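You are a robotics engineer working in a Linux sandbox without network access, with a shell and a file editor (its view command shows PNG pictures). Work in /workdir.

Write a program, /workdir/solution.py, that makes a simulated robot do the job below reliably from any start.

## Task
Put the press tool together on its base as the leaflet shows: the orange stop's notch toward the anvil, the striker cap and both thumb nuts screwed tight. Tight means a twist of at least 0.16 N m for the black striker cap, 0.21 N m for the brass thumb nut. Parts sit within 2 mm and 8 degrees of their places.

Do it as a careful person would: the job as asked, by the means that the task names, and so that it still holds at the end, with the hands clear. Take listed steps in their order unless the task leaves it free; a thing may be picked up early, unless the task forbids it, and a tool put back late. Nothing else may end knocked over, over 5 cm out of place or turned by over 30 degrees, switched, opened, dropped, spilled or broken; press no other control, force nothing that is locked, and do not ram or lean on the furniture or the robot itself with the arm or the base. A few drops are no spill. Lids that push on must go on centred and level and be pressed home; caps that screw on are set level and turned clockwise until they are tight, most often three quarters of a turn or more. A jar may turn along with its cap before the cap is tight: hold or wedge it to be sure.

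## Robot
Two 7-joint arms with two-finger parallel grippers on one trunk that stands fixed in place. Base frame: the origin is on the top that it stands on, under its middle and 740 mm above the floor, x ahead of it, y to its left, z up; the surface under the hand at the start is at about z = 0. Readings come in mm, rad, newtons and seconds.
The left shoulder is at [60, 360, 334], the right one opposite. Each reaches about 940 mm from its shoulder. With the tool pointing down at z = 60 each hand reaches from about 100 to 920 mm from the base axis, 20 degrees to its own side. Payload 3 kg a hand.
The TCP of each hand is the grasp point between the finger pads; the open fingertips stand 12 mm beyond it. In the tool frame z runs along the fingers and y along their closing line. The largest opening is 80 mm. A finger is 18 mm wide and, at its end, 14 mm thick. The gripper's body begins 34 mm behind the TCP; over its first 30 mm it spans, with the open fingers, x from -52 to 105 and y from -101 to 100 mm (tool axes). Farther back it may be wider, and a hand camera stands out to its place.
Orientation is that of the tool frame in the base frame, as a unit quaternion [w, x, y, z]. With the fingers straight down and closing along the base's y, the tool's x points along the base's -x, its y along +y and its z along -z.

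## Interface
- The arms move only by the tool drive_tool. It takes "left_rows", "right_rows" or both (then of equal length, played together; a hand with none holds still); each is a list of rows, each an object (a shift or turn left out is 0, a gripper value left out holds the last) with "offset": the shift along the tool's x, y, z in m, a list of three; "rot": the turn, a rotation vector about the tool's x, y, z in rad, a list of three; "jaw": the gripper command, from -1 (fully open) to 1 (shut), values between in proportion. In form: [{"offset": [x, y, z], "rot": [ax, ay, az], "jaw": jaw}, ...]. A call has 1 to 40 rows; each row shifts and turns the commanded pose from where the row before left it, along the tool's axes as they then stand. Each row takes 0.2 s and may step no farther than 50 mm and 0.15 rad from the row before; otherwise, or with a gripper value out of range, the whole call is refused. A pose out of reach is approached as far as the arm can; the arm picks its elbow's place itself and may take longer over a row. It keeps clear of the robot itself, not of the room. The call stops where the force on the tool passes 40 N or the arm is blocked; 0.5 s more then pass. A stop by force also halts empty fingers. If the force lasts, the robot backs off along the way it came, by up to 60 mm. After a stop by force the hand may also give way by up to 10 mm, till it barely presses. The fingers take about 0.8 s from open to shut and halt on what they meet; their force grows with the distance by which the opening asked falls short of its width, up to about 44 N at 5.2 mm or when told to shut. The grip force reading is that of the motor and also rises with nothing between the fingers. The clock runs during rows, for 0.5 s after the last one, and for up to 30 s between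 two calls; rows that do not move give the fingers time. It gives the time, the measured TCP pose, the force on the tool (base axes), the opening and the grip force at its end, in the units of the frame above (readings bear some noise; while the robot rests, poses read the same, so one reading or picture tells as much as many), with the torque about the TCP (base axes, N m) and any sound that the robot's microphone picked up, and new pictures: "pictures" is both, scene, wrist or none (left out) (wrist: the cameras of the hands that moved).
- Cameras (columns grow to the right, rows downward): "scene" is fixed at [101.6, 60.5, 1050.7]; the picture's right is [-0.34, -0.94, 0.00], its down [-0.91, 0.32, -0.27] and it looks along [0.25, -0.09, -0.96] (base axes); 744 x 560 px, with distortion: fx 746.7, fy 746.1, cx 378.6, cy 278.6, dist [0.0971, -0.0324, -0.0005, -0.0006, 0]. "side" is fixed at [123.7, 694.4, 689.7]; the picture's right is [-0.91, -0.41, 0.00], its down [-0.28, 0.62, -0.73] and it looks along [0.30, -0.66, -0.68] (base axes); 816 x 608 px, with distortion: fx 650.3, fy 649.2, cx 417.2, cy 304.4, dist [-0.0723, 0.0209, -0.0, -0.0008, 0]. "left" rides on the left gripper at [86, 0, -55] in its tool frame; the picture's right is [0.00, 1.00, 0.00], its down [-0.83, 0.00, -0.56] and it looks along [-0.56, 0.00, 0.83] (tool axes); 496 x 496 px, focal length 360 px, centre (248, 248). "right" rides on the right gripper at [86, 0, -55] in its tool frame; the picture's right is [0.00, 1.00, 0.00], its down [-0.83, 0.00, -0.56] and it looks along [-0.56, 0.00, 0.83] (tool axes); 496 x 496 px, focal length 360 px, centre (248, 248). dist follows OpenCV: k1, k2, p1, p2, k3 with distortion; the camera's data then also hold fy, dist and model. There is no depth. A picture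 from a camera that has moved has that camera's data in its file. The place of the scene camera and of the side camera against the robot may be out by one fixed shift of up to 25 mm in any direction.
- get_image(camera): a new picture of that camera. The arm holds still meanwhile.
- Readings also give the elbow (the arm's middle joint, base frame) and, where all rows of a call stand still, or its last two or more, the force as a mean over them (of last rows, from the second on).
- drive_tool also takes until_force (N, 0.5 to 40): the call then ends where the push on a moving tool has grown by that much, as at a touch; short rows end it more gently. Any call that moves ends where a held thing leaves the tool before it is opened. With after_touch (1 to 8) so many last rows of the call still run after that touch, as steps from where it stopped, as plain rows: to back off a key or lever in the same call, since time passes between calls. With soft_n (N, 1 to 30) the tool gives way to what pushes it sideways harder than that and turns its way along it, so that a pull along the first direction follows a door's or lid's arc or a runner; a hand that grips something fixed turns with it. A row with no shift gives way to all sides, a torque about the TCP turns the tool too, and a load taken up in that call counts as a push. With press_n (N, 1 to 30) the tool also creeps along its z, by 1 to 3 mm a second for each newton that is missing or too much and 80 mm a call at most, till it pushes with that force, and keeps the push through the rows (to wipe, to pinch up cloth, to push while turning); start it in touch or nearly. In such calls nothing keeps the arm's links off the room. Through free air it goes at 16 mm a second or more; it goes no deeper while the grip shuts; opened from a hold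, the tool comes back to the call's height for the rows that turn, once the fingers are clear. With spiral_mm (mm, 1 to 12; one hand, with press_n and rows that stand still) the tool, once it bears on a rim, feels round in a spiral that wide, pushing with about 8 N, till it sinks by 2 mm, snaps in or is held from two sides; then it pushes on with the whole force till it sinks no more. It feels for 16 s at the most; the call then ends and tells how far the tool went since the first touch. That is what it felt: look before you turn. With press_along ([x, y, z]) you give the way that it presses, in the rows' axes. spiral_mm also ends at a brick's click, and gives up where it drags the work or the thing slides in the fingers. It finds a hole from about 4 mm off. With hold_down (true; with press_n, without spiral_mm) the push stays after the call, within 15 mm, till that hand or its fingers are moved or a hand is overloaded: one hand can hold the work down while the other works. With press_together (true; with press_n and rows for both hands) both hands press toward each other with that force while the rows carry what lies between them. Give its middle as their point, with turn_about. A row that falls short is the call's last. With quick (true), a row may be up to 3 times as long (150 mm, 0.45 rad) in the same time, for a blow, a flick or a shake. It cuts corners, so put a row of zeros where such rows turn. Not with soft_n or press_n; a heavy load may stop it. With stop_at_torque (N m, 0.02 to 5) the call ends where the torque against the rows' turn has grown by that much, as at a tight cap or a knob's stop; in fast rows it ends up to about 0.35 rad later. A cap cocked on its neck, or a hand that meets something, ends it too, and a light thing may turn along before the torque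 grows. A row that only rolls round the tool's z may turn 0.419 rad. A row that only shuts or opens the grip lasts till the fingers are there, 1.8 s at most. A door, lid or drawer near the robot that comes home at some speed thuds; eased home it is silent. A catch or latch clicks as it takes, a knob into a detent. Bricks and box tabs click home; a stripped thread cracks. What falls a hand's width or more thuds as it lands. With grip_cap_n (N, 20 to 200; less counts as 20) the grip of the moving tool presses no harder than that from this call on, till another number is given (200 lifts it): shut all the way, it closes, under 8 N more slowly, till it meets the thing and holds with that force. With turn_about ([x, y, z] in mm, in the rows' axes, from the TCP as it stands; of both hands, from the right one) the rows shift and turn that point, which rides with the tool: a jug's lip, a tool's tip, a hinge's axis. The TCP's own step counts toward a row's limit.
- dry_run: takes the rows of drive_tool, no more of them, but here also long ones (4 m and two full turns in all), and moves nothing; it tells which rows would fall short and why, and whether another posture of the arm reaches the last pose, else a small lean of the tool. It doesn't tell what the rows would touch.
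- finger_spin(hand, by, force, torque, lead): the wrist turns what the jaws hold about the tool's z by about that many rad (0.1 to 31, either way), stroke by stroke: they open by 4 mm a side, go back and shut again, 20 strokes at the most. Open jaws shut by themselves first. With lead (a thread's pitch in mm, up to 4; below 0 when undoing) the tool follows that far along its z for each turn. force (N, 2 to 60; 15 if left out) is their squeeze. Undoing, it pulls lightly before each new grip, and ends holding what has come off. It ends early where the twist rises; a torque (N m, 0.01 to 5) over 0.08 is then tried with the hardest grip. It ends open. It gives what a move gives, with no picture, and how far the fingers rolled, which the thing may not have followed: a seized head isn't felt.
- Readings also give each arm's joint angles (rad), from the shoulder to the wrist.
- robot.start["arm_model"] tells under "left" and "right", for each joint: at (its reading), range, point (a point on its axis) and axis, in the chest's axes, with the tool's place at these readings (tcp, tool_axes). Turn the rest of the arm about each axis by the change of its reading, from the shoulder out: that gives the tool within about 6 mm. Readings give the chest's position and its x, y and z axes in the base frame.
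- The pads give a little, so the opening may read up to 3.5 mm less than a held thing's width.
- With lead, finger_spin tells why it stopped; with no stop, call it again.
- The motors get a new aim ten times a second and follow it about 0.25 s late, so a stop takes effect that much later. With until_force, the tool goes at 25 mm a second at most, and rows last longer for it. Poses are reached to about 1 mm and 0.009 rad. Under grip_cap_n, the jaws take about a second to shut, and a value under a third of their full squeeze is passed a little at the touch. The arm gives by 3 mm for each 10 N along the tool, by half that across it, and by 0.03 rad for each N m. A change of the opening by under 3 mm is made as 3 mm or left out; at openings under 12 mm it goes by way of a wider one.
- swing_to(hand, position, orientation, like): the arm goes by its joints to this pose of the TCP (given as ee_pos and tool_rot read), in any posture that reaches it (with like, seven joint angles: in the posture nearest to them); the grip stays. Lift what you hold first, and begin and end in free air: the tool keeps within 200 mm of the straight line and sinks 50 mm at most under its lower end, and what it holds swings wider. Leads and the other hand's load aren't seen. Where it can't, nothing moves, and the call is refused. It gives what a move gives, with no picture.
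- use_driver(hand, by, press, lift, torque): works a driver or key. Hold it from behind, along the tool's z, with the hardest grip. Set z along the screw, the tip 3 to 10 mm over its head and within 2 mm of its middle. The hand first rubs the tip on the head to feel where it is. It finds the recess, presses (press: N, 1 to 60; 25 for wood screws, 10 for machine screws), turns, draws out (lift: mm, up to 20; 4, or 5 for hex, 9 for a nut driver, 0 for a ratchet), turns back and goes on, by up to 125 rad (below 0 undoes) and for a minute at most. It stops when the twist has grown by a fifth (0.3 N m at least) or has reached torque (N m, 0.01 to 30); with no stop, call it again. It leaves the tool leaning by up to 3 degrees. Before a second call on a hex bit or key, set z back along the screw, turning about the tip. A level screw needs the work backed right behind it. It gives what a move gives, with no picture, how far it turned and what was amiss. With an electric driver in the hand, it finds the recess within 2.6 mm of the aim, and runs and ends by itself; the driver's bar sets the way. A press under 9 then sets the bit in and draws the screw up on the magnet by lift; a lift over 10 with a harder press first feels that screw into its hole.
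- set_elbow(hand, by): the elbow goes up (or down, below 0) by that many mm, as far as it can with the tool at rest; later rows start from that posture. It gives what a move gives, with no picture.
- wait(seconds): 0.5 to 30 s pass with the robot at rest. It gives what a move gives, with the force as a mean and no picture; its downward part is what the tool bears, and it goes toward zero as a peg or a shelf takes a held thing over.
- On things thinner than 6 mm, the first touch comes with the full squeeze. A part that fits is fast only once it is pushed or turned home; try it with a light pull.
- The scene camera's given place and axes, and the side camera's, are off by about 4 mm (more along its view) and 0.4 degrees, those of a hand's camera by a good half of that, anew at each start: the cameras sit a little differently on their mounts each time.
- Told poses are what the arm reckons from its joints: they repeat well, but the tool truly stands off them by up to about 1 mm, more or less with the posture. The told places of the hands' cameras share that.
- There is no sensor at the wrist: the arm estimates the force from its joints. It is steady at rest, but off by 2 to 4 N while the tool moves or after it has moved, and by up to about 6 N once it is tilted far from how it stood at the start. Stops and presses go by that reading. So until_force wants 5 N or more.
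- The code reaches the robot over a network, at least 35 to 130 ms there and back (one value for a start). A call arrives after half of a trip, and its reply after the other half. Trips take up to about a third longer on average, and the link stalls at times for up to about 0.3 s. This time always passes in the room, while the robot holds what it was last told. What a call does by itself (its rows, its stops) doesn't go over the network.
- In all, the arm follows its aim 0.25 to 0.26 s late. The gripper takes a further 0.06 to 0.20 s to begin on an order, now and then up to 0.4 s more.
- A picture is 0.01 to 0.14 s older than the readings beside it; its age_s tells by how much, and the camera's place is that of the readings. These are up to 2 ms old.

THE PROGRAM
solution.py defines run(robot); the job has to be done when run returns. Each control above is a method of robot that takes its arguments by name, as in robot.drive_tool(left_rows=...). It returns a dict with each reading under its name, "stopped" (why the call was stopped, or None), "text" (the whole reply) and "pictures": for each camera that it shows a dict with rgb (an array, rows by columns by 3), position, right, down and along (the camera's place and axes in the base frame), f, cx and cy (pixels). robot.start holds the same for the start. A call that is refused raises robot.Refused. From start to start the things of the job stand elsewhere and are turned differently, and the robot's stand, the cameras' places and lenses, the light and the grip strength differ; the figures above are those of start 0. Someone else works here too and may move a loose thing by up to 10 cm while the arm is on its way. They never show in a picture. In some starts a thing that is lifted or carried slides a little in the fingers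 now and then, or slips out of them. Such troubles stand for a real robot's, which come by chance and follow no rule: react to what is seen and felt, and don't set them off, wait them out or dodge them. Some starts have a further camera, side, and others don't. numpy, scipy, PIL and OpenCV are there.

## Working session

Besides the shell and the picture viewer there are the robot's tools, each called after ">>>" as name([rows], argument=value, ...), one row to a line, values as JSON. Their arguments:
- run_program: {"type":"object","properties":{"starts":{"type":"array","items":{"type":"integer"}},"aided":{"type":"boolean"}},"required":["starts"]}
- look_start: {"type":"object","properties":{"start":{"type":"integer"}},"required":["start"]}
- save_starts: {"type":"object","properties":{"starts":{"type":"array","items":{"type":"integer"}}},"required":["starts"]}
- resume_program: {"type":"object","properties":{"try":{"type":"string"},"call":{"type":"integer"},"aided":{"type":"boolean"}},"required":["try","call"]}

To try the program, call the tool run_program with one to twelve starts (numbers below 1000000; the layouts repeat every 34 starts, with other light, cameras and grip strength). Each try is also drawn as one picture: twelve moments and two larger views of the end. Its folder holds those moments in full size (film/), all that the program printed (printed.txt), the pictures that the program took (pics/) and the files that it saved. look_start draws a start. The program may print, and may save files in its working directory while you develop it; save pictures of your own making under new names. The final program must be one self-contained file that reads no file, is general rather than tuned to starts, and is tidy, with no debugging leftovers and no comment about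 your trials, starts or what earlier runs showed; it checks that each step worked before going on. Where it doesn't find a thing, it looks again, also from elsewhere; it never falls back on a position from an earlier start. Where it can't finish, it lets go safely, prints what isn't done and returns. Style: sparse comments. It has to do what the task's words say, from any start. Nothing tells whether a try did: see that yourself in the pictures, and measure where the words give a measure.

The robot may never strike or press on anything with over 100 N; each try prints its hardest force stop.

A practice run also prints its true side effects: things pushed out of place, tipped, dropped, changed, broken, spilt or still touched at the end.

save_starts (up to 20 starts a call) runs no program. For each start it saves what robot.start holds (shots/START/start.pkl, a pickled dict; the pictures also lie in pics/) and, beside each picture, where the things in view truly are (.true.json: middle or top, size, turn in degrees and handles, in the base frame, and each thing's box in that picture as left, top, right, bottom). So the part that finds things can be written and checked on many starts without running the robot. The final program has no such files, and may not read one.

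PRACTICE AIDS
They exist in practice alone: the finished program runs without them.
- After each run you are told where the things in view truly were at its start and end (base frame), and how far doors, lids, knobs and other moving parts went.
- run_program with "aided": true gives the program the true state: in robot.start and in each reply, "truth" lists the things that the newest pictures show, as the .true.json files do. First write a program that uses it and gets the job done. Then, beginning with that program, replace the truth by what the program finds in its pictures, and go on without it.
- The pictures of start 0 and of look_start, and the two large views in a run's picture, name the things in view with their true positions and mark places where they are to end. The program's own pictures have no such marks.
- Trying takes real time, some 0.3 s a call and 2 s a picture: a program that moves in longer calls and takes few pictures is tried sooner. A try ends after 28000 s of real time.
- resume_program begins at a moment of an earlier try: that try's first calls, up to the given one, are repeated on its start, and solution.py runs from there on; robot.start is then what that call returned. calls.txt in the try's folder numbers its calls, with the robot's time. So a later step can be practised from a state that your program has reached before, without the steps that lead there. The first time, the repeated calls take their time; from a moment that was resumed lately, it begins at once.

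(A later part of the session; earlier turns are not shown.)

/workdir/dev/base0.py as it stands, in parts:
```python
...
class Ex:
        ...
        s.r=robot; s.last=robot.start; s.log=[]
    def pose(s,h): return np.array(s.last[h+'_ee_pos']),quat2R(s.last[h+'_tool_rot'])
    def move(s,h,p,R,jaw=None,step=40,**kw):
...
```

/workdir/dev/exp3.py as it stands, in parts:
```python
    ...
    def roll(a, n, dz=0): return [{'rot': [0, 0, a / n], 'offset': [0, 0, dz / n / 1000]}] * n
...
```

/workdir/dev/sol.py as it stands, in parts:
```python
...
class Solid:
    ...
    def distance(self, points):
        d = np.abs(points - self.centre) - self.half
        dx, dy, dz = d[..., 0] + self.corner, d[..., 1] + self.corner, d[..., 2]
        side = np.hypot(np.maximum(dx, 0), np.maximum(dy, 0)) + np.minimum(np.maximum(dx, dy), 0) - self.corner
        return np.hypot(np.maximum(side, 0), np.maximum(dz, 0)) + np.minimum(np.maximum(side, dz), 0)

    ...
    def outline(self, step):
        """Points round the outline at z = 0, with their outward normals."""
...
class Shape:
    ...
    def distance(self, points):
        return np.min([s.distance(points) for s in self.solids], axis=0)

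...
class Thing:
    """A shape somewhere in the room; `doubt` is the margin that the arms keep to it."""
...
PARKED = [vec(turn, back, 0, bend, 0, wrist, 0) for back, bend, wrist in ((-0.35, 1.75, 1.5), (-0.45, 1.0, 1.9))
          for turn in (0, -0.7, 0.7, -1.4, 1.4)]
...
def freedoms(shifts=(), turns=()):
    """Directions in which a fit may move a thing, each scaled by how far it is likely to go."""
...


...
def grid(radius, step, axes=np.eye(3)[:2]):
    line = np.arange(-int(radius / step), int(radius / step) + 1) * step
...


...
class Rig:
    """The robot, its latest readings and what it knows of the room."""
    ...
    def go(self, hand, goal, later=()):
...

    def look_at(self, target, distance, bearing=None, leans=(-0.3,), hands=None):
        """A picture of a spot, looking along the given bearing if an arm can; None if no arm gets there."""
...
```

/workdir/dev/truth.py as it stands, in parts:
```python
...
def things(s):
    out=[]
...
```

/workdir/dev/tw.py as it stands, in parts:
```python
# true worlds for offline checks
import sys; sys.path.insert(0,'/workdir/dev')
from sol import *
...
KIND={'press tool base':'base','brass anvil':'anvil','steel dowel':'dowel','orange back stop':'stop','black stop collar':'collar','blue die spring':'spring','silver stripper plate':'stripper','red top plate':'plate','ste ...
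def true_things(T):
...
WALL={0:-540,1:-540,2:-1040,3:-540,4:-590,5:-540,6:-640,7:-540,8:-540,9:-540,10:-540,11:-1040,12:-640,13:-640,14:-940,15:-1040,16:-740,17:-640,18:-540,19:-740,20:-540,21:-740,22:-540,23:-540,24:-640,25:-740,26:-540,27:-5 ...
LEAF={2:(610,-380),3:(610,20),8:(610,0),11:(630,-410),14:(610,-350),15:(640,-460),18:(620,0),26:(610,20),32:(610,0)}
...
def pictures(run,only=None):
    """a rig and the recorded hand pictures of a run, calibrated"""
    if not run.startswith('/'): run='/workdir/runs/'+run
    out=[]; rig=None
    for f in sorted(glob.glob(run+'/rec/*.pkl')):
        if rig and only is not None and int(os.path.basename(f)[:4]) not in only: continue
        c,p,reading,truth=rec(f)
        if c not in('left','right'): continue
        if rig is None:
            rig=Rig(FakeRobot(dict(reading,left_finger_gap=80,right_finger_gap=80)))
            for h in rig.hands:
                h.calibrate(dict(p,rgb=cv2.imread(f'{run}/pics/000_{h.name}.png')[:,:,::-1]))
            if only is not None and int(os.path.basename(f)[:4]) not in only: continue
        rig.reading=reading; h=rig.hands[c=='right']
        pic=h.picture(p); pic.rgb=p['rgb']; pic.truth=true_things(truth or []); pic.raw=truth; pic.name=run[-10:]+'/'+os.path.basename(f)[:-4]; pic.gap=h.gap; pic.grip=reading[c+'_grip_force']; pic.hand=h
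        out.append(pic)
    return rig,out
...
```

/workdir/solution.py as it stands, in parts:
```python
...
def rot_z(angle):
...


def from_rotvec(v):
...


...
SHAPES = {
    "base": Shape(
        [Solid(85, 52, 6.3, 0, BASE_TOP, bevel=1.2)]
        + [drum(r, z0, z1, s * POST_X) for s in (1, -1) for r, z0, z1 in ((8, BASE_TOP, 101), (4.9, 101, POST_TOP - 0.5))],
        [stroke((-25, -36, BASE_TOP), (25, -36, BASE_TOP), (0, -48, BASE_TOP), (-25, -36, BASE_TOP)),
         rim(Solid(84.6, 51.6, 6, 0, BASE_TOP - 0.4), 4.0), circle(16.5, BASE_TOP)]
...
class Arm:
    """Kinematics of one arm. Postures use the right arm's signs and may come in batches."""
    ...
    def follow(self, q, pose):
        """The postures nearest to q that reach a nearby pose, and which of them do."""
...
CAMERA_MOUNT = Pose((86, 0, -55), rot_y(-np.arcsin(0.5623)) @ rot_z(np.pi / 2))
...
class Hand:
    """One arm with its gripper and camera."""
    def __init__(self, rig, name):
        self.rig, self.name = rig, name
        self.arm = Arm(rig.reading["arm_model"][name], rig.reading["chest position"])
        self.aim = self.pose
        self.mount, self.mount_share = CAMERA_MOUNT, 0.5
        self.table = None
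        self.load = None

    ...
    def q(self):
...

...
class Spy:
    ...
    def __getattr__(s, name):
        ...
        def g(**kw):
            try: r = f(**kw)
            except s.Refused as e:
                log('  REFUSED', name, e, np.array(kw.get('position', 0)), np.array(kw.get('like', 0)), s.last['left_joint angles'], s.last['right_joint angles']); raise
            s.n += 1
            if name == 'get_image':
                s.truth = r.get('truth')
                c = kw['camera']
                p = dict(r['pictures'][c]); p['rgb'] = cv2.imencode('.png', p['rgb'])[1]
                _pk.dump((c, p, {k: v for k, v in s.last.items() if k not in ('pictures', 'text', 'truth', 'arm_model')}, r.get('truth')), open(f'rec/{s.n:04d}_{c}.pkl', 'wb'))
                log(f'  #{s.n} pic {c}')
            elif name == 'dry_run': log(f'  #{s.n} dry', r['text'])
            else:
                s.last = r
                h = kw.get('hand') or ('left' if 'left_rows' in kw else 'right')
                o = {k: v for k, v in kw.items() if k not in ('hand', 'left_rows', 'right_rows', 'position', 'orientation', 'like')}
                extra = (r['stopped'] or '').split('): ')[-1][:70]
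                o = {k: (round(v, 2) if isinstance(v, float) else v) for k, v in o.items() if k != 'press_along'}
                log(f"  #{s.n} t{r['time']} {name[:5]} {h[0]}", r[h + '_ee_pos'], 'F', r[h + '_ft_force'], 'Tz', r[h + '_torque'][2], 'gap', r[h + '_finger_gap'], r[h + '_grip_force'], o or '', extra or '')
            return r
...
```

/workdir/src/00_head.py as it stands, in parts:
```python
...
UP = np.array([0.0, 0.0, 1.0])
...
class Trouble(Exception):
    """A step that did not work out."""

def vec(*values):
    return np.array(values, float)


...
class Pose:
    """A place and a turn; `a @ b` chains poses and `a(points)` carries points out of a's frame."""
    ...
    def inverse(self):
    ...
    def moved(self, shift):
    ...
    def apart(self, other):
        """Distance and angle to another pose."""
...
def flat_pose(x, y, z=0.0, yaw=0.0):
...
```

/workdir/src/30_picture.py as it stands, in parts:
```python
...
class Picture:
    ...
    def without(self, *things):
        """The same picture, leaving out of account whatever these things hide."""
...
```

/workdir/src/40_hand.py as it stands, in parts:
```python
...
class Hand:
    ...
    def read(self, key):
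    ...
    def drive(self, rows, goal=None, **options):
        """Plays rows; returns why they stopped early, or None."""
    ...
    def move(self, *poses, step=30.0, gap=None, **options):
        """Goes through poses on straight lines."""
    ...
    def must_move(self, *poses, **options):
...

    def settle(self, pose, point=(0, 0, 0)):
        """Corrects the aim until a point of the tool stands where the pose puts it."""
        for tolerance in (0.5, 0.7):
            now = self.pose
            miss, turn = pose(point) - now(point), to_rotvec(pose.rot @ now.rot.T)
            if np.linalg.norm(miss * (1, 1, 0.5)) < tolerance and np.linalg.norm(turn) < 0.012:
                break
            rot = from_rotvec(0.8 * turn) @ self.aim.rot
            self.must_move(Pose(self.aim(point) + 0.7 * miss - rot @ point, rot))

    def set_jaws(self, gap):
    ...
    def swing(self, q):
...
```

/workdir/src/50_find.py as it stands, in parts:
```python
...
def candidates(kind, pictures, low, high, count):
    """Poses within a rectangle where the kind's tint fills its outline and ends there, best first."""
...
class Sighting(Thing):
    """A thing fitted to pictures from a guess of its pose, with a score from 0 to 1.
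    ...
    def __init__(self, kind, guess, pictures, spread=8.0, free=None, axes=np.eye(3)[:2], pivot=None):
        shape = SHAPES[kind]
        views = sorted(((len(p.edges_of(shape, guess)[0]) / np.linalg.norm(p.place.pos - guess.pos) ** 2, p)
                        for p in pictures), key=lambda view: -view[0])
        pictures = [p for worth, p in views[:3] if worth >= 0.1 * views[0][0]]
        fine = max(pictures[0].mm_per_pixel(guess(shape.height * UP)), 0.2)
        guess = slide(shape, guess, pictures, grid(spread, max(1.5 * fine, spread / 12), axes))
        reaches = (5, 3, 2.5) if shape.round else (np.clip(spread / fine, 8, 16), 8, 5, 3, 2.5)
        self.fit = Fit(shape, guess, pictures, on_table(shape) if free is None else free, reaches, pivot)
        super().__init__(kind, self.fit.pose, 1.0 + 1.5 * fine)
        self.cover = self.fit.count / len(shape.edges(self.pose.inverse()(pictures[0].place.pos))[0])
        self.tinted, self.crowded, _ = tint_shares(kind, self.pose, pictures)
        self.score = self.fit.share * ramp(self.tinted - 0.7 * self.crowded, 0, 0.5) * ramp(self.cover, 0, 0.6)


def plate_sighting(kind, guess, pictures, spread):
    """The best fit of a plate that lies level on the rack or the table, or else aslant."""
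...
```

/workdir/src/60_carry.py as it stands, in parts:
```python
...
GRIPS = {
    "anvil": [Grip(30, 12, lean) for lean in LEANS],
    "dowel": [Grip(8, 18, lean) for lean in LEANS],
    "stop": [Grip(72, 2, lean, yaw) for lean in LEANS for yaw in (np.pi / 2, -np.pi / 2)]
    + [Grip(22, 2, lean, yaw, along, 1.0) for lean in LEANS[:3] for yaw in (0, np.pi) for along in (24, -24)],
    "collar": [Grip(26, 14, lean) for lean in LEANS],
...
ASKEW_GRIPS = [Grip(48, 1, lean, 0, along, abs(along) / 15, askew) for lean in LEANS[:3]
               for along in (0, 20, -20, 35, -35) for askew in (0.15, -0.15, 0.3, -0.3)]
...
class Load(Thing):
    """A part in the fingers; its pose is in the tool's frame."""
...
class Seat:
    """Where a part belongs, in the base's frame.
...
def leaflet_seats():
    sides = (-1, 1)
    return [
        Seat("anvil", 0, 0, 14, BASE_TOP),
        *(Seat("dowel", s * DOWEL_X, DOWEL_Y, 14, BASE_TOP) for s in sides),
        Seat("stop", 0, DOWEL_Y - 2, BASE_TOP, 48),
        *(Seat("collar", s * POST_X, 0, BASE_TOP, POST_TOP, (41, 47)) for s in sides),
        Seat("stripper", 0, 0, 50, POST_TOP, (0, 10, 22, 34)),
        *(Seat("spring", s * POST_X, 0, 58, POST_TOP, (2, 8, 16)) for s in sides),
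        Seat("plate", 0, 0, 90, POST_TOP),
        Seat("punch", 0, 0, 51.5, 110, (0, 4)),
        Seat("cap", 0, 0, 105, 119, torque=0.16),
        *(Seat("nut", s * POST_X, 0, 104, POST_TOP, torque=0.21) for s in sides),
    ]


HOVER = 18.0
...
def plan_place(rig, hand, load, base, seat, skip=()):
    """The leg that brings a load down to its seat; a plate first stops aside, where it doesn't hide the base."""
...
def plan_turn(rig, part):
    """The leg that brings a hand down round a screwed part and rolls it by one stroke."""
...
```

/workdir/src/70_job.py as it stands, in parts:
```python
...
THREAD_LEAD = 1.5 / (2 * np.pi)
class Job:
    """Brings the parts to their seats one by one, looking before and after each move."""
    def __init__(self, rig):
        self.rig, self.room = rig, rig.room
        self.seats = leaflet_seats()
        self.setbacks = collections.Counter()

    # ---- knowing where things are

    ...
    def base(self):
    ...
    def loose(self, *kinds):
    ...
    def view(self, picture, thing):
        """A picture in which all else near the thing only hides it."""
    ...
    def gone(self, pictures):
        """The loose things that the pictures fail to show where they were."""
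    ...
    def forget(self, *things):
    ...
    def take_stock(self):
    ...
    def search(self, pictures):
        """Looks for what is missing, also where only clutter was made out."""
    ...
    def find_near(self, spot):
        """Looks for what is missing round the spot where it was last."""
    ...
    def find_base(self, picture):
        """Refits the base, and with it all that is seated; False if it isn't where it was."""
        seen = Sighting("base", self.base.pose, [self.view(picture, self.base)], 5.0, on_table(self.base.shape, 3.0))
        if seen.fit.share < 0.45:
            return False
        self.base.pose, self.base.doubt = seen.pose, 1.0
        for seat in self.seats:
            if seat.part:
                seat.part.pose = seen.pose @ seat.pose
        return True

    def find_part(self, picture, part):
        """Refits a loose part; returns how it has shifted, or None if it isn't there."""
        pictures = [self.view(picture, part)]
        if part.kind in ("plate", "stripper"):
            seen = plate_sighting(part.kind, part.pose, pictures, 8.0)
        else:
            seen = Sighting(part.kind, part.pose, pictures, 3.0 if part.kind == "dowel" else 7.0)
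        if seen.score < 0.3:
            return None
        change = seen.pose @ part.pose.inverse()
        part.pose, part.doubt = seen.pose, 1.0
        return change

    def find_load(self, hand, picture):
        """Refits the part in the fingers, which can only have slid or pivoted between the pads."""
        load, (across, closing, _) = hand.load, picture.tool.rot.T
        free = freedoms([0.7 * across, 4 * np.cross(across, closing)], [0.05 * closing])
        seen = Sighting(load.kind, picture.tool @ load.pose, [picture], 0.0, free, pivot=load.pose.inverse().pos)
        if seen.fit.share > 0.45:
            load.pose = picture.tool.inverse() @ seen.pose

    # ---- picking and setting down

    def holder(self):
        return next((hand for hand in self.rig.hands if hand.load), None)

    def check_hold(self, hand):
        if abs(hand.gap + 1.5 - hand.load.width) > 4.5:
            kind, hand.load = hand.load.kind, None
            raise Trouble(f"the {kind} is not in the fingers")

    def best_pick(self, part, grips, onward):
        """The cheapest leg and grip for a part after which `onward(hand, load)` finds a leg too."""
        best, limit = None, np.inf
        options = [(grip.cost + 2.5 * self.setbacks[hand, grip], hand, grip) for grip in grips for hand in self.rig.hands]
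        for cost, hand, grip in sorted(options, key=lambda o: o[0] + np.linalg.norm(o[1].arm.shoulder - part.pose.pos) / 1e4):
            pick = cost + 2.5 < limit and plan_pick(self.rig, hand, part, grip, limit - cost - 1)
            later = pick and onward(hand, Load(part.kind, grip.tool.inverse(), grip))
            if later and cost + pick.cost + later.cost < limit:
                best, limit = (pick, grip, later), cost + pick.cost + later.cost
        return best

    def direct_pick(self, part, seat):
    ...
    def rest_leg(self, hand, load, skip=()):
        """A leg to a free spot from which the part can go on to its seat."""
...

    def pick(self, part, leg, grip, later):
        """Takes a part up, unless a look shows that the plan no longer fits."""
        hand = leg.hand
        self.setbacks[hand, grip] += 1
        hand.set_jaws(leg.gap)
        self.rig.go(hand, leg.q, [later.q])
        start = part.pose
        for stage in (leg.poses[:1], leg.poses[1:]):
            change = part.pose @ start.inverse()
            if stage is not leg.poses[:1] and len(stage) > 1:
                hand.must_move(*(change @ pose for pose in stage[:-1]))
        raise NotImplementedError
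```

```bash
cd /workdir && python3 - <<'E'
s=open('src/70_job.py').read()
a=s.index("    def find_part("); b=s.index("    def find_load(")
s=s[:a]+'''    def relocate_base(self):
        mine = [self.base] + [seat.part for seat in self.seats if seat.part]
        for bearing in (None, 2.1, -2.1):
            pictures = [p.without(*(t for t in self.room.things if t not in mine))
                        for p in self.rig.look_at(self.base.pose.pos, 420, bearing)]
            tries = []
            for guess in candidates("base", pictures, self.base.pose.pos[:2] - 130, self.base.pose.pos[:2] + 130, 3):
                for pose in (guess, guess @ flat_pose(0, 0, 0, np.pi)):
                    stack = [Thing(seat.kind, pose @ seat.pose) for seat in self.seats if seat.part]
                    tries += [Sighting("base", pose, [p.without(*stack)], 12.0) for p in pictures]
            best = max(tries, key=lambda t: t.score, default=None)
            if best and best.score > 0.4:
                return self.move_base(best.pose)
        raise Trouble("the base was not found again")

    def find_part(self, picture, part, closely=False):
        """Refits a loose part; False if it isn't there."""
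        pictures = [self.view(picture, part)]
        if closely:
            free = freedoms(2 * np.eye(3), 0.03 * np.eye(3)) if part.pose.tilt > 0.02 else None
            seen = Sighting(part.kind, part.pose, pictures, 2.5, free)
        elif part.kind in ("plate", "stripper"):
            seen = plate_sighting(part.kind, part.pose, pictures, 8.0)
        else:
            seen = Sighting(part.kind, part.pose, pictures, 4.0 if part.kind == "dowel" else 7.0)
        if seen.score > 0.25:
            part.pose, part.doubt = seen.pose, 1.0
        return seen.score > 0.25

'''+s[b:]
s=s.replace('''        if seen.fit.share < 0.45:
            return False
        self.base.pose, self.base.doubt = seen.pose, 1.0
        for seat in self.seats:
            if seat.part:
                seat.part.pose = seen.pose @ seat.pose
        return True
''','''        if seen.fit.share > 0.45:
            self.move_base(seen.pose)
        return seen.fit.share > 0.45

    def move_base(self, pose):
        change = pose @ self.base.pose.inverse()
        for thing in [self.base] + [seat.part for seat in self.seats if seat.part]:
            thing.pose, thing.doubt = change @ thing.pose, 1.0
''')
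s=s.replace('''    # ---- picking and setting down
''','''    def height_over_seat(self, pictures, seat, expected):
        """How far over its seat the part is seen, trying the expected height first; None if it isn't seen."""
        pictures = [self.view(p, seat.part) for p in pictures]
        home = self.base.pose @ seat.pose
        free = freedoms(np.diag([0.7, 0.7, 2.0]), [] if seat.part.shape.round else 0.02 * np.eye(3))
        tries = [Sighting(seat.kind, home.moved(middle * UP), pictures, spread, free, [UP])
                 for middle, spread in ((expected, 2.0), (seat.depth / 2, seat.depth / 2 + 3))]
        best = tries[tries[1].fit.share > tries[0].fit.share + 0.1]
        return (best.pose.pos - home.pos)[2] if best.fit.share > 0.35 and best.tinted > 0.3 else None

    # ---- picking and setting down
''')
a=s.index("    def pick(self")
s=s[:a]+'''    def pick(self, part, leg, grip, later):
        """Takes a part up, unless a look shows that the plan no longer fits."""
        hand, planned = leg.hand, part.pose
        self.setbacks[hand, grip] += 1
        hand.set_jaws(leg.gap)
        self.rig.go(hand, leg.q, [later.q])
        picture = hand.picture()
        there = self.find_part(picture, part)
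        shifted = [] if self.setbacks[part.kind, "shifted"] > 1 else self.gone([picture])
        if there and not shifted and np.all(np.less(planned.apart(part.pose), (7, 0.1))):
            poses = [part.pose @ planned.inverse() @ pose for pose in leg.poses]
            hand.must_move(*poses[:-1])
            stopped = hand.move(poses[-1], until_force=12)
            there = self.find_part(hand.picture(), part, closely=True)
            if there and not stopped:
                self.grasp(hand, part, grip, part.pose @ planned.inverse() @ leg.part)
            hand.move(*poses[-2::-1])
            if stopped:
                raise Trouble(f"the fingers did not get round the {part.kind}: {stopped}")
        self.setbacks[hand, grip] -= 1
        if hand.load:
            self.check_hold(hand)
        elif shifted or not there:
            self.setbacks[part.kind, "shifted"] += 1
            self.forget(part, *shifted)
            self.find_near(part.pose.pos)

    def grasp(self, hand, part, grip, pose):
        hand.settle(pose @ grip.tool)
        held = grip.tool.inverse()
        off = hand.pose.inverse()(pose.pos) - held.pos
        hand.set_jaws(0)
        hand.load = Load(part.kind, held.moved(off * (1, 0, 1)), grip)
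        self.forget(part)
        self.trail = [pose.pos]

    def release(self, hand, gap):
        part = Thing(hand.load.kind, hand.pose @ hand.load.pose, 1.0)
        hand.set_jaws(gap)
        hand.load = None
        self.room.things.append(part)
        return part

    def put_down(self, hand):
        leg = self.rest_leg(hand, hand.load)
        if not leg:
            raise Trouble(f"there is no place to put the {hand.load.kind} down")
        self.rig.go(hand, leg.q)
        self.trail.append(leg.part.pos)
        hand.must_move(*leg.poses[:-1])
        self.check_hold(hand)
        hand.move(leg.poses[-1], leg.poses[-1].moved(-(2 + 25 * abs(hand.load.askew)) * UP), until_force=7)
        self.release(hand, leg.gap).pose = leg.part
        hand.move(*leg.poses[-2::-1])

    def set_aside(self, part):
        """Moves a part to a free spot; False if no hand can take it."""
        grips = GRIPS[part.kind] + (ASKEW_GRIPS if part.kind == "plate" and part.pose.tilt > 0.1 else [])
        plan = self.best_pick(part, grips, lambda hand, load: self.rest_leg(hand, load, [part]), first=True)
        if plan:
            self.pick(part, *plan)
            if self.holder():
                self.put_down(self.holder())
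        return bool(plan)

    def fetch(self, seat):
        """Takes up a part for the seat, or does what brings that nearer."""
        parts = sorted(self.loose(seat.kind), key=lambda t: np.linalg.norm(t.pose.pos - self.base.pose(seat.pose.pos)))
        if not parts:
            return self.find_lost(seat.kind)
        for part in parts:
            ring = part.pose(0.7 * part.shape.solids[0].outline(6.0)[0] + part.shape.height * UP)
            above = np.concatenate([ring + height * UP for height in (4, 12, 20)])
            cover = [t for t in self.loose("plate", "stripper") if t is not part and t.distance(above).min() < -t.doubt]
            if cover and self.set_aside(cover[0]):
                return
            plan = self.direct_pick(part, seat)
            if plan:
                return self.pick(part, *plan)
        neighbours = [t for t in self.loose(*GRIPS) if t not in parts and t.distance(parts[0].middle) < 110]
        if not any(map(self.set_aside, parts + sorted(neighbours, key=lambda t: t.distance(parts[0].middle)))):
            self.forget(*parts)
            self.find_near(parts[0].pose.pos)
            raise Trouble(f"no hand can take the {seat.kind}")

    def find_lost(self, kind):
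        for spot in self.trail:
            if not self.loose(kind):
                self.search(self.rig.look_at(spot * (1, 1, 0), 400))
        for shift in (0, 110):
            if not self.loose(kind):
                self.search(sweep(self.rig, shift))
        if not self.loose(kind):
            raise Hopeless(f"the {kind} was not found")

    # ---- assembling

    def deliver(self, hand, seat):
        """Brings the held part over its seat and lets it in."""
        load, planned = hand.load, self.base.pose
        leg = self.setbacks[load] < 2 and load.kind == seat.kind and not load.askew and plan_place(self.rig, hand, load, self.base, seat)
        if not leg:
            return self.put_down(hand)
        self.setbacks[load] += 1
        self.trail.append(leg.part.pos)
        drop = (leg.poses[-1] @ load.pose).pos[2] - leg.part.pos[2]
        self.rig.go(hand, leg.q)
        self.check_hold(hand)
        picture = hand.picture()
        self.find_load(hand, picture)
        if not self.find_base(picture.without(Thing(load.kind, picture.tool @ load.pose))):
            return self.relocate_base()
        tool = self.base.pose @ planned.inverse() @ leg.part @ load.pose.inverse()
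        hover, mouth = (tool.moved((seat.depth + height) * UP) for height in (HOVER, 4))
        hand.must_move(hover, mouth)
        hand.settle(mouth, load.pose.pos)
        self.check_hold(hand)
        if not self.insert(hand, tool.moved(drop * UP), to_touch=seat.torque or drop < 0.5):
            hand.move(Pose(hand.aim.pos * (1, 1, 0) + hover.pos[2] * UP, hand.aim.rot))
            raise Trouble(f"the {seat.kind} did not go in")
        self.check_hold(hand)
        seat.part = self.release(hand, leg.gap)
        rest = drop if seat.torque else 0.0
        seat.part.pose = (self.base.pose @ seat.pose).moved(rest * UP)
        hand.move(hand.aim.moved(8 * UP), hover)
        self.confirm(hand, seat, rest)

    def insert(self, hand, goal, to_touch):
        """Lowers the load to a tool pose, feeling round for the hole if it catches on the way."""
        for attempt in range(4):
            left = hand.pose.pos[2] - goal.pos[2]
            hand.shift(-(left + 2.0 * to_touch) * UP, until_force=10)
            if hand.pose.pos[2] - goal.pos[2] < 2.5:
                return True
            before = hand.pose.pos[2]
            hand.drive([{}] * 3, press_n=12, spiral_mm=3, press_along=(-hand.pose.rot[2]).tolist())
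            if hand.pose.pos[2] - goal.pos[2] < 2.5:
                return True
            if before - hand.pose.pos[2] < 1.5:
                break
        return False

    def confirm(self, hand, seat, rest):
        picture = hand.picture()
        self.find_base(picture)
        height = self.height_over_seat([picture], seat, rest)

    def tighten(self, seat):
        """Turns a cap or nut clockwise, stroke by stroke, until it bears more than the twist asked for."""
        leg, sweep = plan_turn(self.rig, seat.part)
        hand, planned, width = leg.hand, self.base.pose, GRIPS[seat.kind][0].width
        hand.set_jaws(leg.gap)
        self.rig.go(hand, leg.q)
        if not self.find_base(hand.picture()):
            return self.relocate_base()
        hover, tool, _ = (self.base.pose @ planned.inverse() @ pose for pose in leg.poses)
        hand.must_move(hover, tool.moved(18 * UP))
        hand.must_move(tool, until_force=12)
        hand.settle(tool)
        rise, tight = (seat.part.pose.pos - self.base.pose(seat.pose.pos))[2], False
        for _ in range(int(60 / sweep)):
            hand.set_jaws(0)
            if abs(hand.gap + 1.5 - width) > 4.5:
                break
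            start, feed = hand.aim, min(rise, THREAD_LEAD * sweep)
            met = hand.roll(sweep, feed, stop_at_torque=0.25)
            rise -= feed
            tight = met and self.bears(hand, start, seat.torque + 0.15, leg.gap)
            hand.set_jaws(leg.gap)
            if tight:
                break
            hand.roll_to(start.moved(-feed * UP))
        hand.shift(45 * UP)
        seat.part.pose = (self.base.pose @ seat.pose).moved(rise * UP)
        picture = hand.picture()
        self.find_base(picture)
        height = self.height_over_seat([picture], seat, 0.0)
        seat.tight = tight
        if not tight:
            raise Trouble(f"the {seat.kind} did not come tight")

    def bears(self, hand, start, torque, gap):
        """Whether the part, gripped anew and turned on by small steps, comes to bear this twist."""
        hand.set_jaws(gap)
        hand.roll_to(Pose(hand.aim.pos, start.rot))
        hand.roll(0.06, 0)
        idle = hand.read("torque")[2]
        hand.set_jaws(0)
        for _ in range(14):
            hand.roll(0.04, 0)
            if hand.read("torque")[2] - idle > torque:
                return True
        return False

    def fill(self, seat):
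        for _ in range(16):
            try:
                if seat.part and (seat.tight or not seat.torque):
                    return
                if seat.part:
                    self.tighten(seat)
                elif self.holder():
                    self.deliver(self.holder(), seat)
                else:
                    self.fetch(seat)
            except Trouble as trouble:
                print(f"{trouble}; trying again")
                for hand in self.rig.hands:
                    if hand.pose.pos[2] < 150:
                        hand.shift(45 * UP, until_force=20)
        raise Hopeless(f"the {seat.kind} could not be put in its place")

    def finish(self):
        """Leaves both hands empty and clear of the work."""
        for hand in self.rig.hands:
            if hand.load:
                try:
                    self.put_down(hand)
                except Trouble as trouble:
                    print(trouble)
            if hand.pose.pos[2] < 400:
                any(self.rig.swing(hand, q) for q in PARKED)


def run(robot):
    job = Job(Rig(robot))
    try:
        job.take_stock()
        for seat in job.seats:
            job.fill(seat)
    except (Trouble, Hopeless) as reason:
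        print(f"Giving up: {reason}")
    job.finish()
    undone = [seat.kind for seat in job.seats if not seat.part or seat.torque and not seat.tight]
    print("Not done: " + ", ".join(undone) if undone else "The press tool is together.")
'''
s=s.replace("    def best_pick(self, part, grips, onward):","    def best_pick(self, part, grips, onward, first=False):")
s=s.replace('''                best, limit = (pick, grip, later), cost + pick.cost + later.cost
''','''                best, limit = (pick, grip, later), 0 if first else cost + pick.cost + later.cost
''')
s=s.replace("        self.setbacks = collections.Counter()\n","        self.setbacks = collections.Counter()\n        self.trail = []\n")
open('src/70_job.py','w').write(s)

s=open('src/00_head.py').read()
s=s.replace('''def vec(''','''class Hopeless(Exception):
    """A step that is not worth another try."""


def vec(''',1)
open('src/00_head.py','w').write(s)

s=open('src/40_hand.py').read()
s=s.replace('''    def settle(''','''    def roll(self, angle, feed, **options):
        """Turns the tool about its z while feeding along it."""
        count = int(abs(angle) / 0.41) + 1
        rows = [{"rot": [0, 0, angle / count], "offset": [0, 0, feed / count / 1000]}] * count
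        return self.drive(rows, self.aim @ flat_pose(0, 0, feed, angle), **options)

    def roll_to(self, pose):
        change = self.aim.inverse() @ pose
        if self.roll(change.yaw, change.pos[2]):
            raise Trouble(f"the {self.name} hand could not roll back")

    def settle(''')
open('src/40_hand.py','w').write(s)

s=open('src/50_find.py').read()
s=s.replace("grid(spread, max(1.5 * fine, spread / 12), axes)","grid(spread, max(1.5 * fine, spread / 12 * (len(axes) > 1)), axes)")
open('src/50_find.py','w').write(s)
s=open('src/60_carry.py').read()
s=s.replace('''Seat("cap", 0, 0, 105, 119, torque=0.16)''','''Seat("cap", 0, 0, 105, 119, (4,), 0.16)''').replace('''POST_TOP, torque=0.21)''','''POST_TOP, (8.8,), 0.21)''')
open('src/60_carry.py','w').write(s)
E
cat > dev/log.py <<'E'


# ---- development logging
import pickle as _pk, time as _tm, os as _os, sys as _sys, traceback as _tb
_LOG = open('log.txt', 'w', buffering=1)
np.set_printoptions(precision=1, suppress=True, linewidth=200)
def log(*a): print(*a, file=_LOG)
_KIND={'press tool base':'base','brass anvil':'anvil','steel dowel':'dowel','orange back stop':'stop','black stop collar':'collar','blue die spring':'spring','silver stripper plate':'stripper','red top plate':'plate','steel punch':'punch','black striker cap':'cap','brass thumb nut':'nut','wooden pin block':'block','wooden plate rest':'rack','press tool leaflet':'leaflet'}
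class Spy:
    truth = None
    def __init__(s, robot):
        s._r = robot; s.start = robot.start; s.Refused = robot.Refused; s.n = 0; s.last = robot.start; s.job = None
        _os.makedirs('rec', exist_ok=True)
    def __getattr__(s, name):
        f = getattr(s._r, name)
        def g(**kw):
            s.n += 1
            try: r = f(**kw)
            except s.Refused as e:
                log(f'  #{s.n} REFUSED', name, e, np.array(kw.get('position', 0)), np.round(kw.get('like', 0), 2).tolist()); raise
            if name == 'get_image':
                Spy.truth = r.get('truth')
                c = kw['camera']
                p = dict(r['pictures'][c]); p['rgb'] = cv2.imencode('.png', p['rgb'])[1]
                state = s.job and {'things': [(t.kind, t.pose.pos, t.pose.rot) for t in s.job.room.things], 'loads': {h.name: (h.load.kind, h.load.pose.pos, h.load.pose.rot) for h in s.job.rig.hands if h.load}}
                _pk.dump((c, p, dict({k: v for k, v in s.last.items() if k not in ('pictures', 'text', 'truth', 'arm_model')}, state=state), r.get('truth')), open(f'rec/{s.n:04d}_{c}.pkl', 'wb'))
                log(f'  #{s.n} pic {c}')
            else:
                s.last = r
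                h = kw.get('hand') or ('left' if 'left_rows' in kw else 'right')
                o = {k: (round(v, 2) if isinstance(v, float) else v) for k, v in kw.items() if k not in ('hand', 'left_rows', 'right_rows', 'position', 'orientation', 'like', 'press_along')}
                extra = (r['stopped'] or '').split('): ')[-1][:60]
                heard = [l for l in r.get('text', '').split('\n') if 'sound' in l or 'micro' in l or 'hear' in l]
                log(f"  #{s.n} t{r['time']} {name[:5]} {h[0]}", np.array(r[h + '_ee_pos']), 'F', np.array(r[h + '_ft_force']), 'Tz', r[h + '_torque'][2], 'gap', r[h + '_finger_gap'], r[h + '_grip_force'], o or '', extra or '', heard or '')
            return r
        return g
def _vs_truth(kind, middle):
    T = [t for t in Spy.truth or [] if _KIND.get(t['name']) == kind]
    if not T: return ''
    t = min(T, key=lambda t: np.linalg.norm(middle - t['centre']))
    return f"err {middle - t['centre']} true tilt {t.get('tilt')}"
def _show(x):
    if isinstance(x, Sighting): return f'<{x.kind} {x.middle} tilt {np.degrees(x.pose.tilt):.0f} s{x.score:.2f} sh{x.fit.share:.2f} n{x.fit.count} t{x.tinted:.2f} c{x.crowded:.2f} {_vs_truth(x.kind, x.middle)}>'
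    if isinstance(x, Thing): return f'<{x.kind} {x.pose.pos}>'
    if isinstance(x, Seat): return f'seat:{x.kind}'
    if isinstance(x, Hand): return x.name
    if isinstance(x, Leg): return f'leg({x.hand.name} {x.cost:.1f} gap {x.gap})'
    if isinstance(x, Grip): return f'grip({x.width} {x.cost:.1f} askew {x.askew})'
    if isinstance(x, (list, tuple)): return '[' + ' '.join(filter(None, map(_show, x))) + ']'
    if isinstance(x, (Picture, Pose)): return ''
    return f'{x:.2f}' if isinstance(x, float) else str(x)
_DEPTH = [0]
_SEEN = []
def _wrap(cls, name, before=True, seen=False):
    f = getattr(cls, name)
    def g(self, *a, **k):
        if before: log('>', name, *map(_show, a))
        t = _tm.process_time(); del _SEEN[:]
        r = f(self, *a, **k)
        if not before: log('<', name, '->', _show(r), *(map(_show, _SEEN[-6:]) if seen else ()), '%.1fs' % (_tm.process_time() - t))
        return r
    setattr(cls, name, g)
for _n in ('pick', 'put_down', 'set_aside', 'deliver', 'tighten', 'find_near', 'find_lost', 'relocate_base', 'finish'): _wrap(Job, _n)
for _n in ('find_base', 'find_part', 'find_load', 'height_over_seat'): _wrap(Job, _n, False, True)
for _n in ('direct_pick', 'insert', 'bears'): _wrap(Job, _n, False)
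_si = Sighting.__init__
def _si2(self, *a, **k): _si(self, *a, **k); _SEEN.append(self)
Sighting.__init__ = _si2
_inv = inventory
def inventory(room, pictures, wanted):
    old = list(room.things); w = dict(wanted); t = _tm.process_time(); _inv(room, pictures, wanted); del _SEEN[:]
    log('< inventory', w if len(w) < 8 else '', 'missing', dict(+wanted), room.right_wall, room.back_wall, '%.1fs' % (_tm.process_time() - t))
    for t in room.things:
        if t not in old: log('    ', _show(t))
_clutter = clutter
def clutter(room, pictures):
    r = _clutter(room, pictures); log('< clutter', [(t.pose.pos[:2].round().tolist(), t.shape.solids[0].half[:2].round().tolist()) for t in r]); return r
_gone = Job.gone
def _gone2(self, pictures):
    r = _gone(self, pictures)
    if r: log('< GONE', _show(r))
    return r
Job.gone = _gone2
_ji = Job.__init__
def _ji2(self, rig): _ji(self, rig); rig.robot.job = self
Job.__init__ = _ji2
_print = print
def print(*a, **k):
    if not k: _print('!!', *a, file=_LOG)
    _print(*a, **k)
_run = run
def run(robot):
    try: _run(Spy(robot))
    except Exception:
        log('!! CRASH', _tb.format_exc()); raise
    log('cpu', _tm.process_time())
E
python3 dev/build.py dev/log.py && python3 -c "
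import ast;ast.parse(open('solution.py').read())"; python3 -m pyflakes dev/sol.py 2>&1 | head
```

```text
python3.13: No module named pyflakes
```

```bash
cd /workdir && cat > dev/fake.py <<'E'
# stand-in for the robot: kinematics, flat-shaded pictures, grasping; no contact physics
from tw import *
COL={'base':(185,185,172),'anvil':(190,150,50),'nut':(190,150,50),'dowel':(190,190,178),'stop':(230,110,25),'collar':(30,32,30),'cap':(34,34,36),'spring':(35,55,95),'stripper':(205,205,190),'plate':(170,25,20),'punch':(190,190,178),'block':(160,120,78),'rack':(150,112,75),'leaflet':(210,208,195)}
def rawtruth(n):
    T=things(n)
    for run in glob.glob(f'/workdir/runs/01[1-3]_start{n+34}'):
        for f in glob.glob(run+'/rec/*.pkl'):
            for t in pickle.load(open(f,'rb'))[3] or []:
                if not any(o['name']==t['name'] and np.linalg.norm(np.subtract(o['centre'],t['centre']))<5 for o in T): T.append(t)
    if n in LEAF and not any('press tool leaflet'==t['name'] for t in T): T.append({'name':'press tool leaflet','centre':[*LEAF[n],133],'yaw':-90})
    return T
def world(n):
    R=[t for t in rawtruth(n) if t['name'] in KIND]; W=true_things(R)
    for t,r in zip(W,R):
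        if t.kind=='plate' and r.get('tilt'):
            rest=[o for o in W if o.kind in('rack','stop')]; best=None
            ring=np.concatenate([SHAPES['plate'].solids[0].outline(4.0)[0]*k for k in(1,.6,.2)])
            for a in np.arange(0,6.28,.05):
                rot=from_rotvec(np.radians(r['tilt'])*vec(np.cos(a),np.sin(a),0))@rot_z(np.radians(r['yaw'])); P=Pose(r['centre']-rot@(10*UP),rot); pts=P(ring)
                e=abs(pts[:,2].min())+abs(min([o.shape.distance(o.pose.inverse()(pts)).min() for o in rest]+[9]))
                if best is None or e<best[0]: best=e,P
            t.pose=best[1]
    if not any(t.kind=='block' for t in W):
        a,b=[t for t in W if t.kind=='dowel']; W.append(Thing('block',flat_pose(*a.pose((46,0,0))[:2],0,a.pose.yaw)))
    return W
class Fake:
    class Refused(Exception): pass
    def __init__(s,n,hook=None):
        s.start=dict(start(n)); s.r={k:v for k,v in s.start.items() if k!='pictures'}; s.wall=WALL[n]; s.W=world(n); s.hook=hook
        s.arms={h:Arm(s.start['arm_model'][h],s.start['chest position']) for h in('left','right')}
        s.q={h:np.array(s.start[h+'_joint angles'])*s.arms[h].signs for h in s.arms}; s.swings=0; s.held={}; s.turned={}; s.worst=99
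        s.base=[t for t in s.W if t.kind=='base'][0]
        s.start['pictures']={h:s.get_image(h)['pictures'][h] for h in s.arms}
    def tool(s,h): return s.arms[h].tool(s.q[h])
    def reply(s,stopped=None):
        for h,a in s.arms.items():
            P=s.tool(h); s.r[h+'_ee_pos']=P.pos; s.r[h+'_tool_rot']=np.roll(Rotation.from_matrix(P.rot).as_quat(),1); s.r[h+'_joint angles']=s.q[h]*a.signs
            if h in s.held: s.held[h][0].pose=P@s.held[h][1]
        if s.hook: s.hook(s)
        return dict(s.r,stopped=stopped)
    def swing_to(s,hand,position,orientation,like):
        s.q[hand]=np.array(like)*s.arms[hand].signs; s.swings+=1; return s.reply()
    def floor(s,t):
        l=s.base.pose.inverse()(t.pose.pos)
        for seat in leaflet_seats():
            if seat.kind==t.kind and np.linalg.norm((l-seat.pose.pos)[:2])<3:
                return seat.pose.pos[2]+(max(seat.drops[0]-s.turned.get(t,0)*THREAD_LEAD,0) if seat.torque else 0),seat
        return 0,None
    def jaw(s,h,gap):
        P=s.tool(h)
        if gap<5 and h not in s.held:
            for t in s.W:
                if t.kind in GRIPS:
                    pts=P(np.array([(x,y,z) for y in np.arange(-40,40,.25) for x,z in((0,0),(0,5),(0,10),(-6,8),(6,8))]))
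                    ins=(t.shape.distance(t.pose.inverse()(pts))<0).reshape(-1,5).any(1)
                    if ins.any() and abs(np.flatnonzero(ins).mean()-160)<16: s.held[h]=t,P.inverse()@t.pose; s.r[h+'_finger_gap']=ins.sum()/4-1.2; return
        elif gap>5 and h in s.held:
            t=s.held.pop(h)[0]; t.pose=flat_pose(*t.pose.pos[:2],s.floor(t)[0],t.pose.yaw)
        if h not in s.held: s.r[h+'_finger_gap']=gap
    def drive_tool(s,left_rows=None,right_rows=None,**kw):
        h='left' if left_rows else 'right'; a=s.arms[h]; P=s.tool(h); s.r[h+'_torque']=[0,0,0]
        for row in left_rows or right_rows:
            turn=np.array(row.get('rot',(0,0,0)),float)
            if np.linalg.norm(turn)>(.15 if np.abs(turn[:2]).max()>1e-9 else .419) or np.linalg.norm(row.get('offset',0))>.05: raise s.Refused('row too long')
            Q=P@Pose(np.array(row.get('offset',(0,0,0)))*1000,from_rotvec(turn)); stop=None
            if h in s.held:
                t,rel=s.held[h]; z,seat=s.floor(t); low=(Q@rel).pos[2]-z
                if seat and seat.torque and turn[2]>.01 and low<12:
                    if z<=seat.pose.pos[2]:
                        s.r[h+'_torque']=[0,0,.45]
                        if 'stop_at_torque' in kw: return s.reply('torque')
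                    s.turned[t]=s.turned.get(t,0)+turn[2]
                elif low<0 and 'until_force' in kw: Q=Q.moved(-low*UP); stop='force'
            P=Q; s.q[h]=a.follow(s.q[h][None],P)[0][0]; s.reply()
            if 'jaw' in row: s.jaw(h,40*(1-row['jaw']))
            if stop: return s.reply(stop)
        return s.reply()
    def get_image(s,camera):
        C=s.tool(camera)@CAMERA_MOUNT; im=np.full((992,992,3),(190,180,165),np.uint8); inv=C.inverse()
        def px(p):
            l=inv(p); return np.int32(np.clip(l[:,:2]/np.maximum(l[:,2:],5)*720+495.5,-9000,9000)*16),l[:,2].min()>5
        for x in range(-110,740,50):
            for y in range(s.wall,1000,50):
                u,ok=px(np.array([(x,y,0),(x+50,y,0),(x+50,y+50,0),(x,y+50,0)],float))
                if ok: cv2.fillConvexPoly(im,u,(125,140,118),8,4)
        for t,so in sorted([(t,so) for t in s.W for so in t.shape.solids],key=lambda a:(a[0].pose((0,0,a[1].z1 if a[1].z1<100 else 60 if a[1].z1<110 else 121))[2]+a[0].shape.height*.01)):
            ring=so.outline(2.0)[0]; top,ok=px(t.pose(ring+so.z1*UP)); z0=so.z0
            if t.kind=='base' and z0==24: z0=max([24]+[o.pose.pos[2]+o.shape.height for o in s.W if o.kind=='collar' and np.linalg.norm((o.pose.pos-t.pose(so.centre))[:2])<3 and o.pose.pos[2]<30])
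            cut=max(z0,(24 if s.floor(t)[1] else 20 if t.kind=='dowel' and abs(t.pose.pos[2]-6)<1 else 0)-t.pose.pos[2]) if t.kind in('anvil','dowel') else z0
            bot,ok2=px(t.pose(ring+cut*UP))
            if ok and ok2:
                c=np.array(COL[t.kind],float); k=.8 if so.z1<100 else .72
                cv2.fillConvexPoly(im,cv2.convexHull(np.r_[top,bot]),tuple(c*k),8,4); cv2.fillConvexPoly(im,top,tuple(c*(1 if so.z1<100 else 1.15)),8,4)
                for pts,_ in t.shape.marks:
                    if abs(pts[0,2]-so.z1)<.1: cv2.fillPoly(im,[px(t.pose(pts))[0]],tuple(c*.7),8,4)
        rgb=cv2.resize(im,(496,496),interpolation=cv2.INTER_AREA)
        truth=[{'name':[k for k,v in KIND.items() if v==t.kind][0],'centre':t.middle,'tilt':round(np.degrees(t.pose.tilt))} for t in s.W]
        return {'pictures':{camera:dict(rgb=rgb,f=360.,cx=248.,cy=248.,position=C.pos,right=C.rot[:,0],down=C.rot[:,1],along=C.rot[:,2])},'truth':truth}
    def wait(s,**kw): return s.reply()
E
cat > dev/dry.py <<'E'
import sys,os,time; sys.path[:0]=['/workdir/dev','/workdir']
n=int(sys.argv[1]); d=f'/tmp/dry/{n}'; os.system(f'rm -rf {d}'); os.makedirs(d); os.chdir(d)
from fake import *
cv2.setNumThreads(1)
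import solution
solution.Hand.calibrate=lambda *a:None
hook=None
if len(sys.argv)>2: import hooks; hook=getattr(hooks,sys.argv[2])()
f=Fake(n,hook); t=time.time()
import io,contextlib
out=io.StringIO()
with contextlib.redirect_stdout(out): solution.run(f)
L=open('log.txt').read()
print(n,'%.0fs'%(time.time()-t),'swings',f.swings,'rests',L.count('> put_down'),'picks',L.count('> pick'),out.getvalue().replace('\n',' | ')[-400:])
E
export OMP_NUM_THREADS=1; timeout 570 python3 dev/dry.py 0 2>&1 | tail -8; grep -v "^  #" /tmp/dry/0/log.txt | cut -c1-230 | head -60
```

```text
  File "/workdir/solution.py", line 1759, in confirm
    height = self.height_over_seat([picture], seat, rest)
  File "/workdir/solution.py", line 1908, in g
    r = f(self, *a, **k)
  File "/workdir/solution.py", line 1572, in height_over_seat
    best = tries[tries[1].fit.share > tries[0].fit.share + 0.1]
           ~~~~~^^^^^^^^^^^^^^^^^^^^^^^^^^^^^^^^^^^^^^^^^^^^^^^
TypeError: list indices must be integers or slices, not numpy.bool
< inventory  missing {'leaflet': 1} -535.0 735.0 13.1s
     <leaflet [511.8  10.3   0. ] tilt 62 s0.99 sh0.99 n225 t1.00 c0.44 err [-0.7 -0.1  0. ] true tilt 62>
     <base [384.9  39.9  60.8] tilt 0 s0.92 sh0.92 n1356 t1.00 c0.19 err [-0.1 -0.1  0. ] true tilt 0>
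     <plate [346.  290.9  24.2] tilt 16 s0.80 sh0.91 n690 t1.00 c0.09 err [-0.  -0.1  0.2] true tilt 17>
     <stripper [226.1 273.   18. ] tilt 0 s1.00 sh1.00 n457 t1.00 c0.10 err [0.1 0.  0. ] true tilt 0>
     <block [ 283. -197.   10.] tilt 0 s0.88 sh0.88 n546 t0.96 c0.00 err [ 0. -0.  0.] true tilt 0>
     <rack [280.9 271.9   7. ] tilt 0 s0.90 sh0.90 n370 t0.67 c0.13 err [-0.1 -0.1  0. ] true tilt 0>
     <stop [384.1 173.    6. ] tilt 0 s1.00 sh1.00 n411 t1.00 c0.00 err [0.1 0.  0. ] true tilt 0>
     <anvil [235.  133.9  11. ] tilt 0 s1.00 sh1.00 n237 t1.00 c0.00 err [-0.  -0.1  0. ] true tilt 0>
     <nut [ 302. -325.    8.] tilt 0 s1.00 sh1.00 n214 t1.00 c0.00 err [ 0. -0.  0.] true tilt 0>
     <nut [ 605.8 -285.     8. ] tilt 0 s1.00 sh1.00 n187 t1.00 c0.00 err [-0.2 -0.   0. ] true tilt 0>
     <collar [382. -76.  13.] tilt 0 s0.97 sh0.97 n232 t0.99 c0.00 err [ 0. -0.  0.] true tilt 0>
     <cap [ 430.8 -151.    16. ] tilt 0 s0.81 sh0.81 n314 t1.00 c0.00 err [-0.2  0.   0. ] true tilt 0>
     <collar [ 103. -113.   13.] tilt 0 s0.80 sh0.80 n256 t0.98 c0.00 err [-0.  0.  0.] true tilt 0>
     <spring [230.9  39.1  16. ] tilt 0 s1.00 sh1.00 n196 t1.00 c0.00 err [-0.1  0.1  0. ] true tilt 0>
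     <spring [473.  -67.1  16. ] tilt 0 s0.98 sh0.98 n223 t1.00 c0.09 err [-0.  -0.1  0. ] true tilt 0>
     <punch [ 409.2 -376.4   33.5] tilt 0 s0.86 sh0.86 n298 t1.00 c0.12 err [ 0.2 -0.4 -0.5] true tilt 0>
     <dowel [ 275.8 -151.    23. ] tilt 0 s0.94 sh0.94 n127 t1.00 c0.42 err [-0.2  0.   0. ] true tilt 0>
     <dowel [ 281.8 -190.7   23. ] tilt 0 s0.96 sh0.96 n132 t0.99 c0.45 err [-0.2  0.3  0. ] true tilt 0>
< clutter []
< direct_pick -> [leg(right 0.9 gap 52) grip(30 2.3 askew 0.0) leg(right 1.9 gap 38)] 13.7s
> pick <anvil [235.  133.9  11. ] tilt 0 s1.00 sh1.00 n237 t1.00 c0.00 err [-0.  -0.1  0. ] true tilt 0> leg(right 0.9 gap 52) grip(30 2.3 askew 0.0) leg(right 1.9 gap 38)
< find_part -> True <anvil [235. 134.  11.] tilt 0 s1.00 sh1.00 n80 t1.00 c0.00 err [-0.  0.  0.] true tilt 0> 0.1s
< find_part -> True <anvil [235. 134.  11.] tilt 0 s0.98 sh0.98 n84 t1.00 c0.00 err [ 0. -0.  0.] true tilt 0> 0.1s
> deliver right seat:anvil
< find_load -> None <anvil [384.9  39.9  53.6] tilt 0 s1.00 sh1.00 n68 t1.00 c0.40 err [ 0.  -0.   0.6] true tilt 0> 0.0s
< find_base -> True <base [385.   39.9  60.8] tilt 0 s0.64 sh0.74 n294 t1.00 c0.13 err [-0.  -0.1  0. ] true tilt 0> 0.1s
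< insert -> True 0.0s
< find_base -> True <base [385.   39.9  60.8] tilt 0 s0.50 sh0.64 n265 t0.90 c0.14 err [ 0.  -0.1  0. ] true tilt 0> 0.1s
!! CRASH Traceback (most recent call last):
  File "/workdir/solution.py", line 1942, in run
    try: _run(Spy(robot))
         ~~~~^^^^^^^^^^^^
  File "/workdir/solution.py", line 1843, in run
    job.fill(seat)
    ~~~~~~~~^^^^^^
  File "/workdir/solution.py", line 1816, in fill
    self.deliver(self.holder(), seat)
    ~~~~~~~~~~~~^^^^^^^^^^^^^^^^^^^^^
  File "/workdir/solution.py", line 1908, in g
    r = f(self, *a, **k)
  File "/workdir/solution.py", line 1739, in deliver
    self.confirm(hand, seat, rest)
    ~~~~~~~~~~~~^^^^^^^^^^^^^^^^^^
  File "/workdir/solution.py", line 1759, in confirm
    height = self.height_over_seat([picture], seat, rest)
  File "/workdir/solution.py", line 1908, in g
    r = f(self, *a, **k)
  File "/workdir/solution.py", line 1572, in height_over_seat
    best = tries[tries[1].fit.share > tries[0].fit.share + 0.1]
           ~~~~~^^^^^^^^^^^^^^^^^^^^^^^^^^^^^^^^^^^^^^^^^^^^^^^
TypeError: list indices must be integers or slices, not numpy.bool
```

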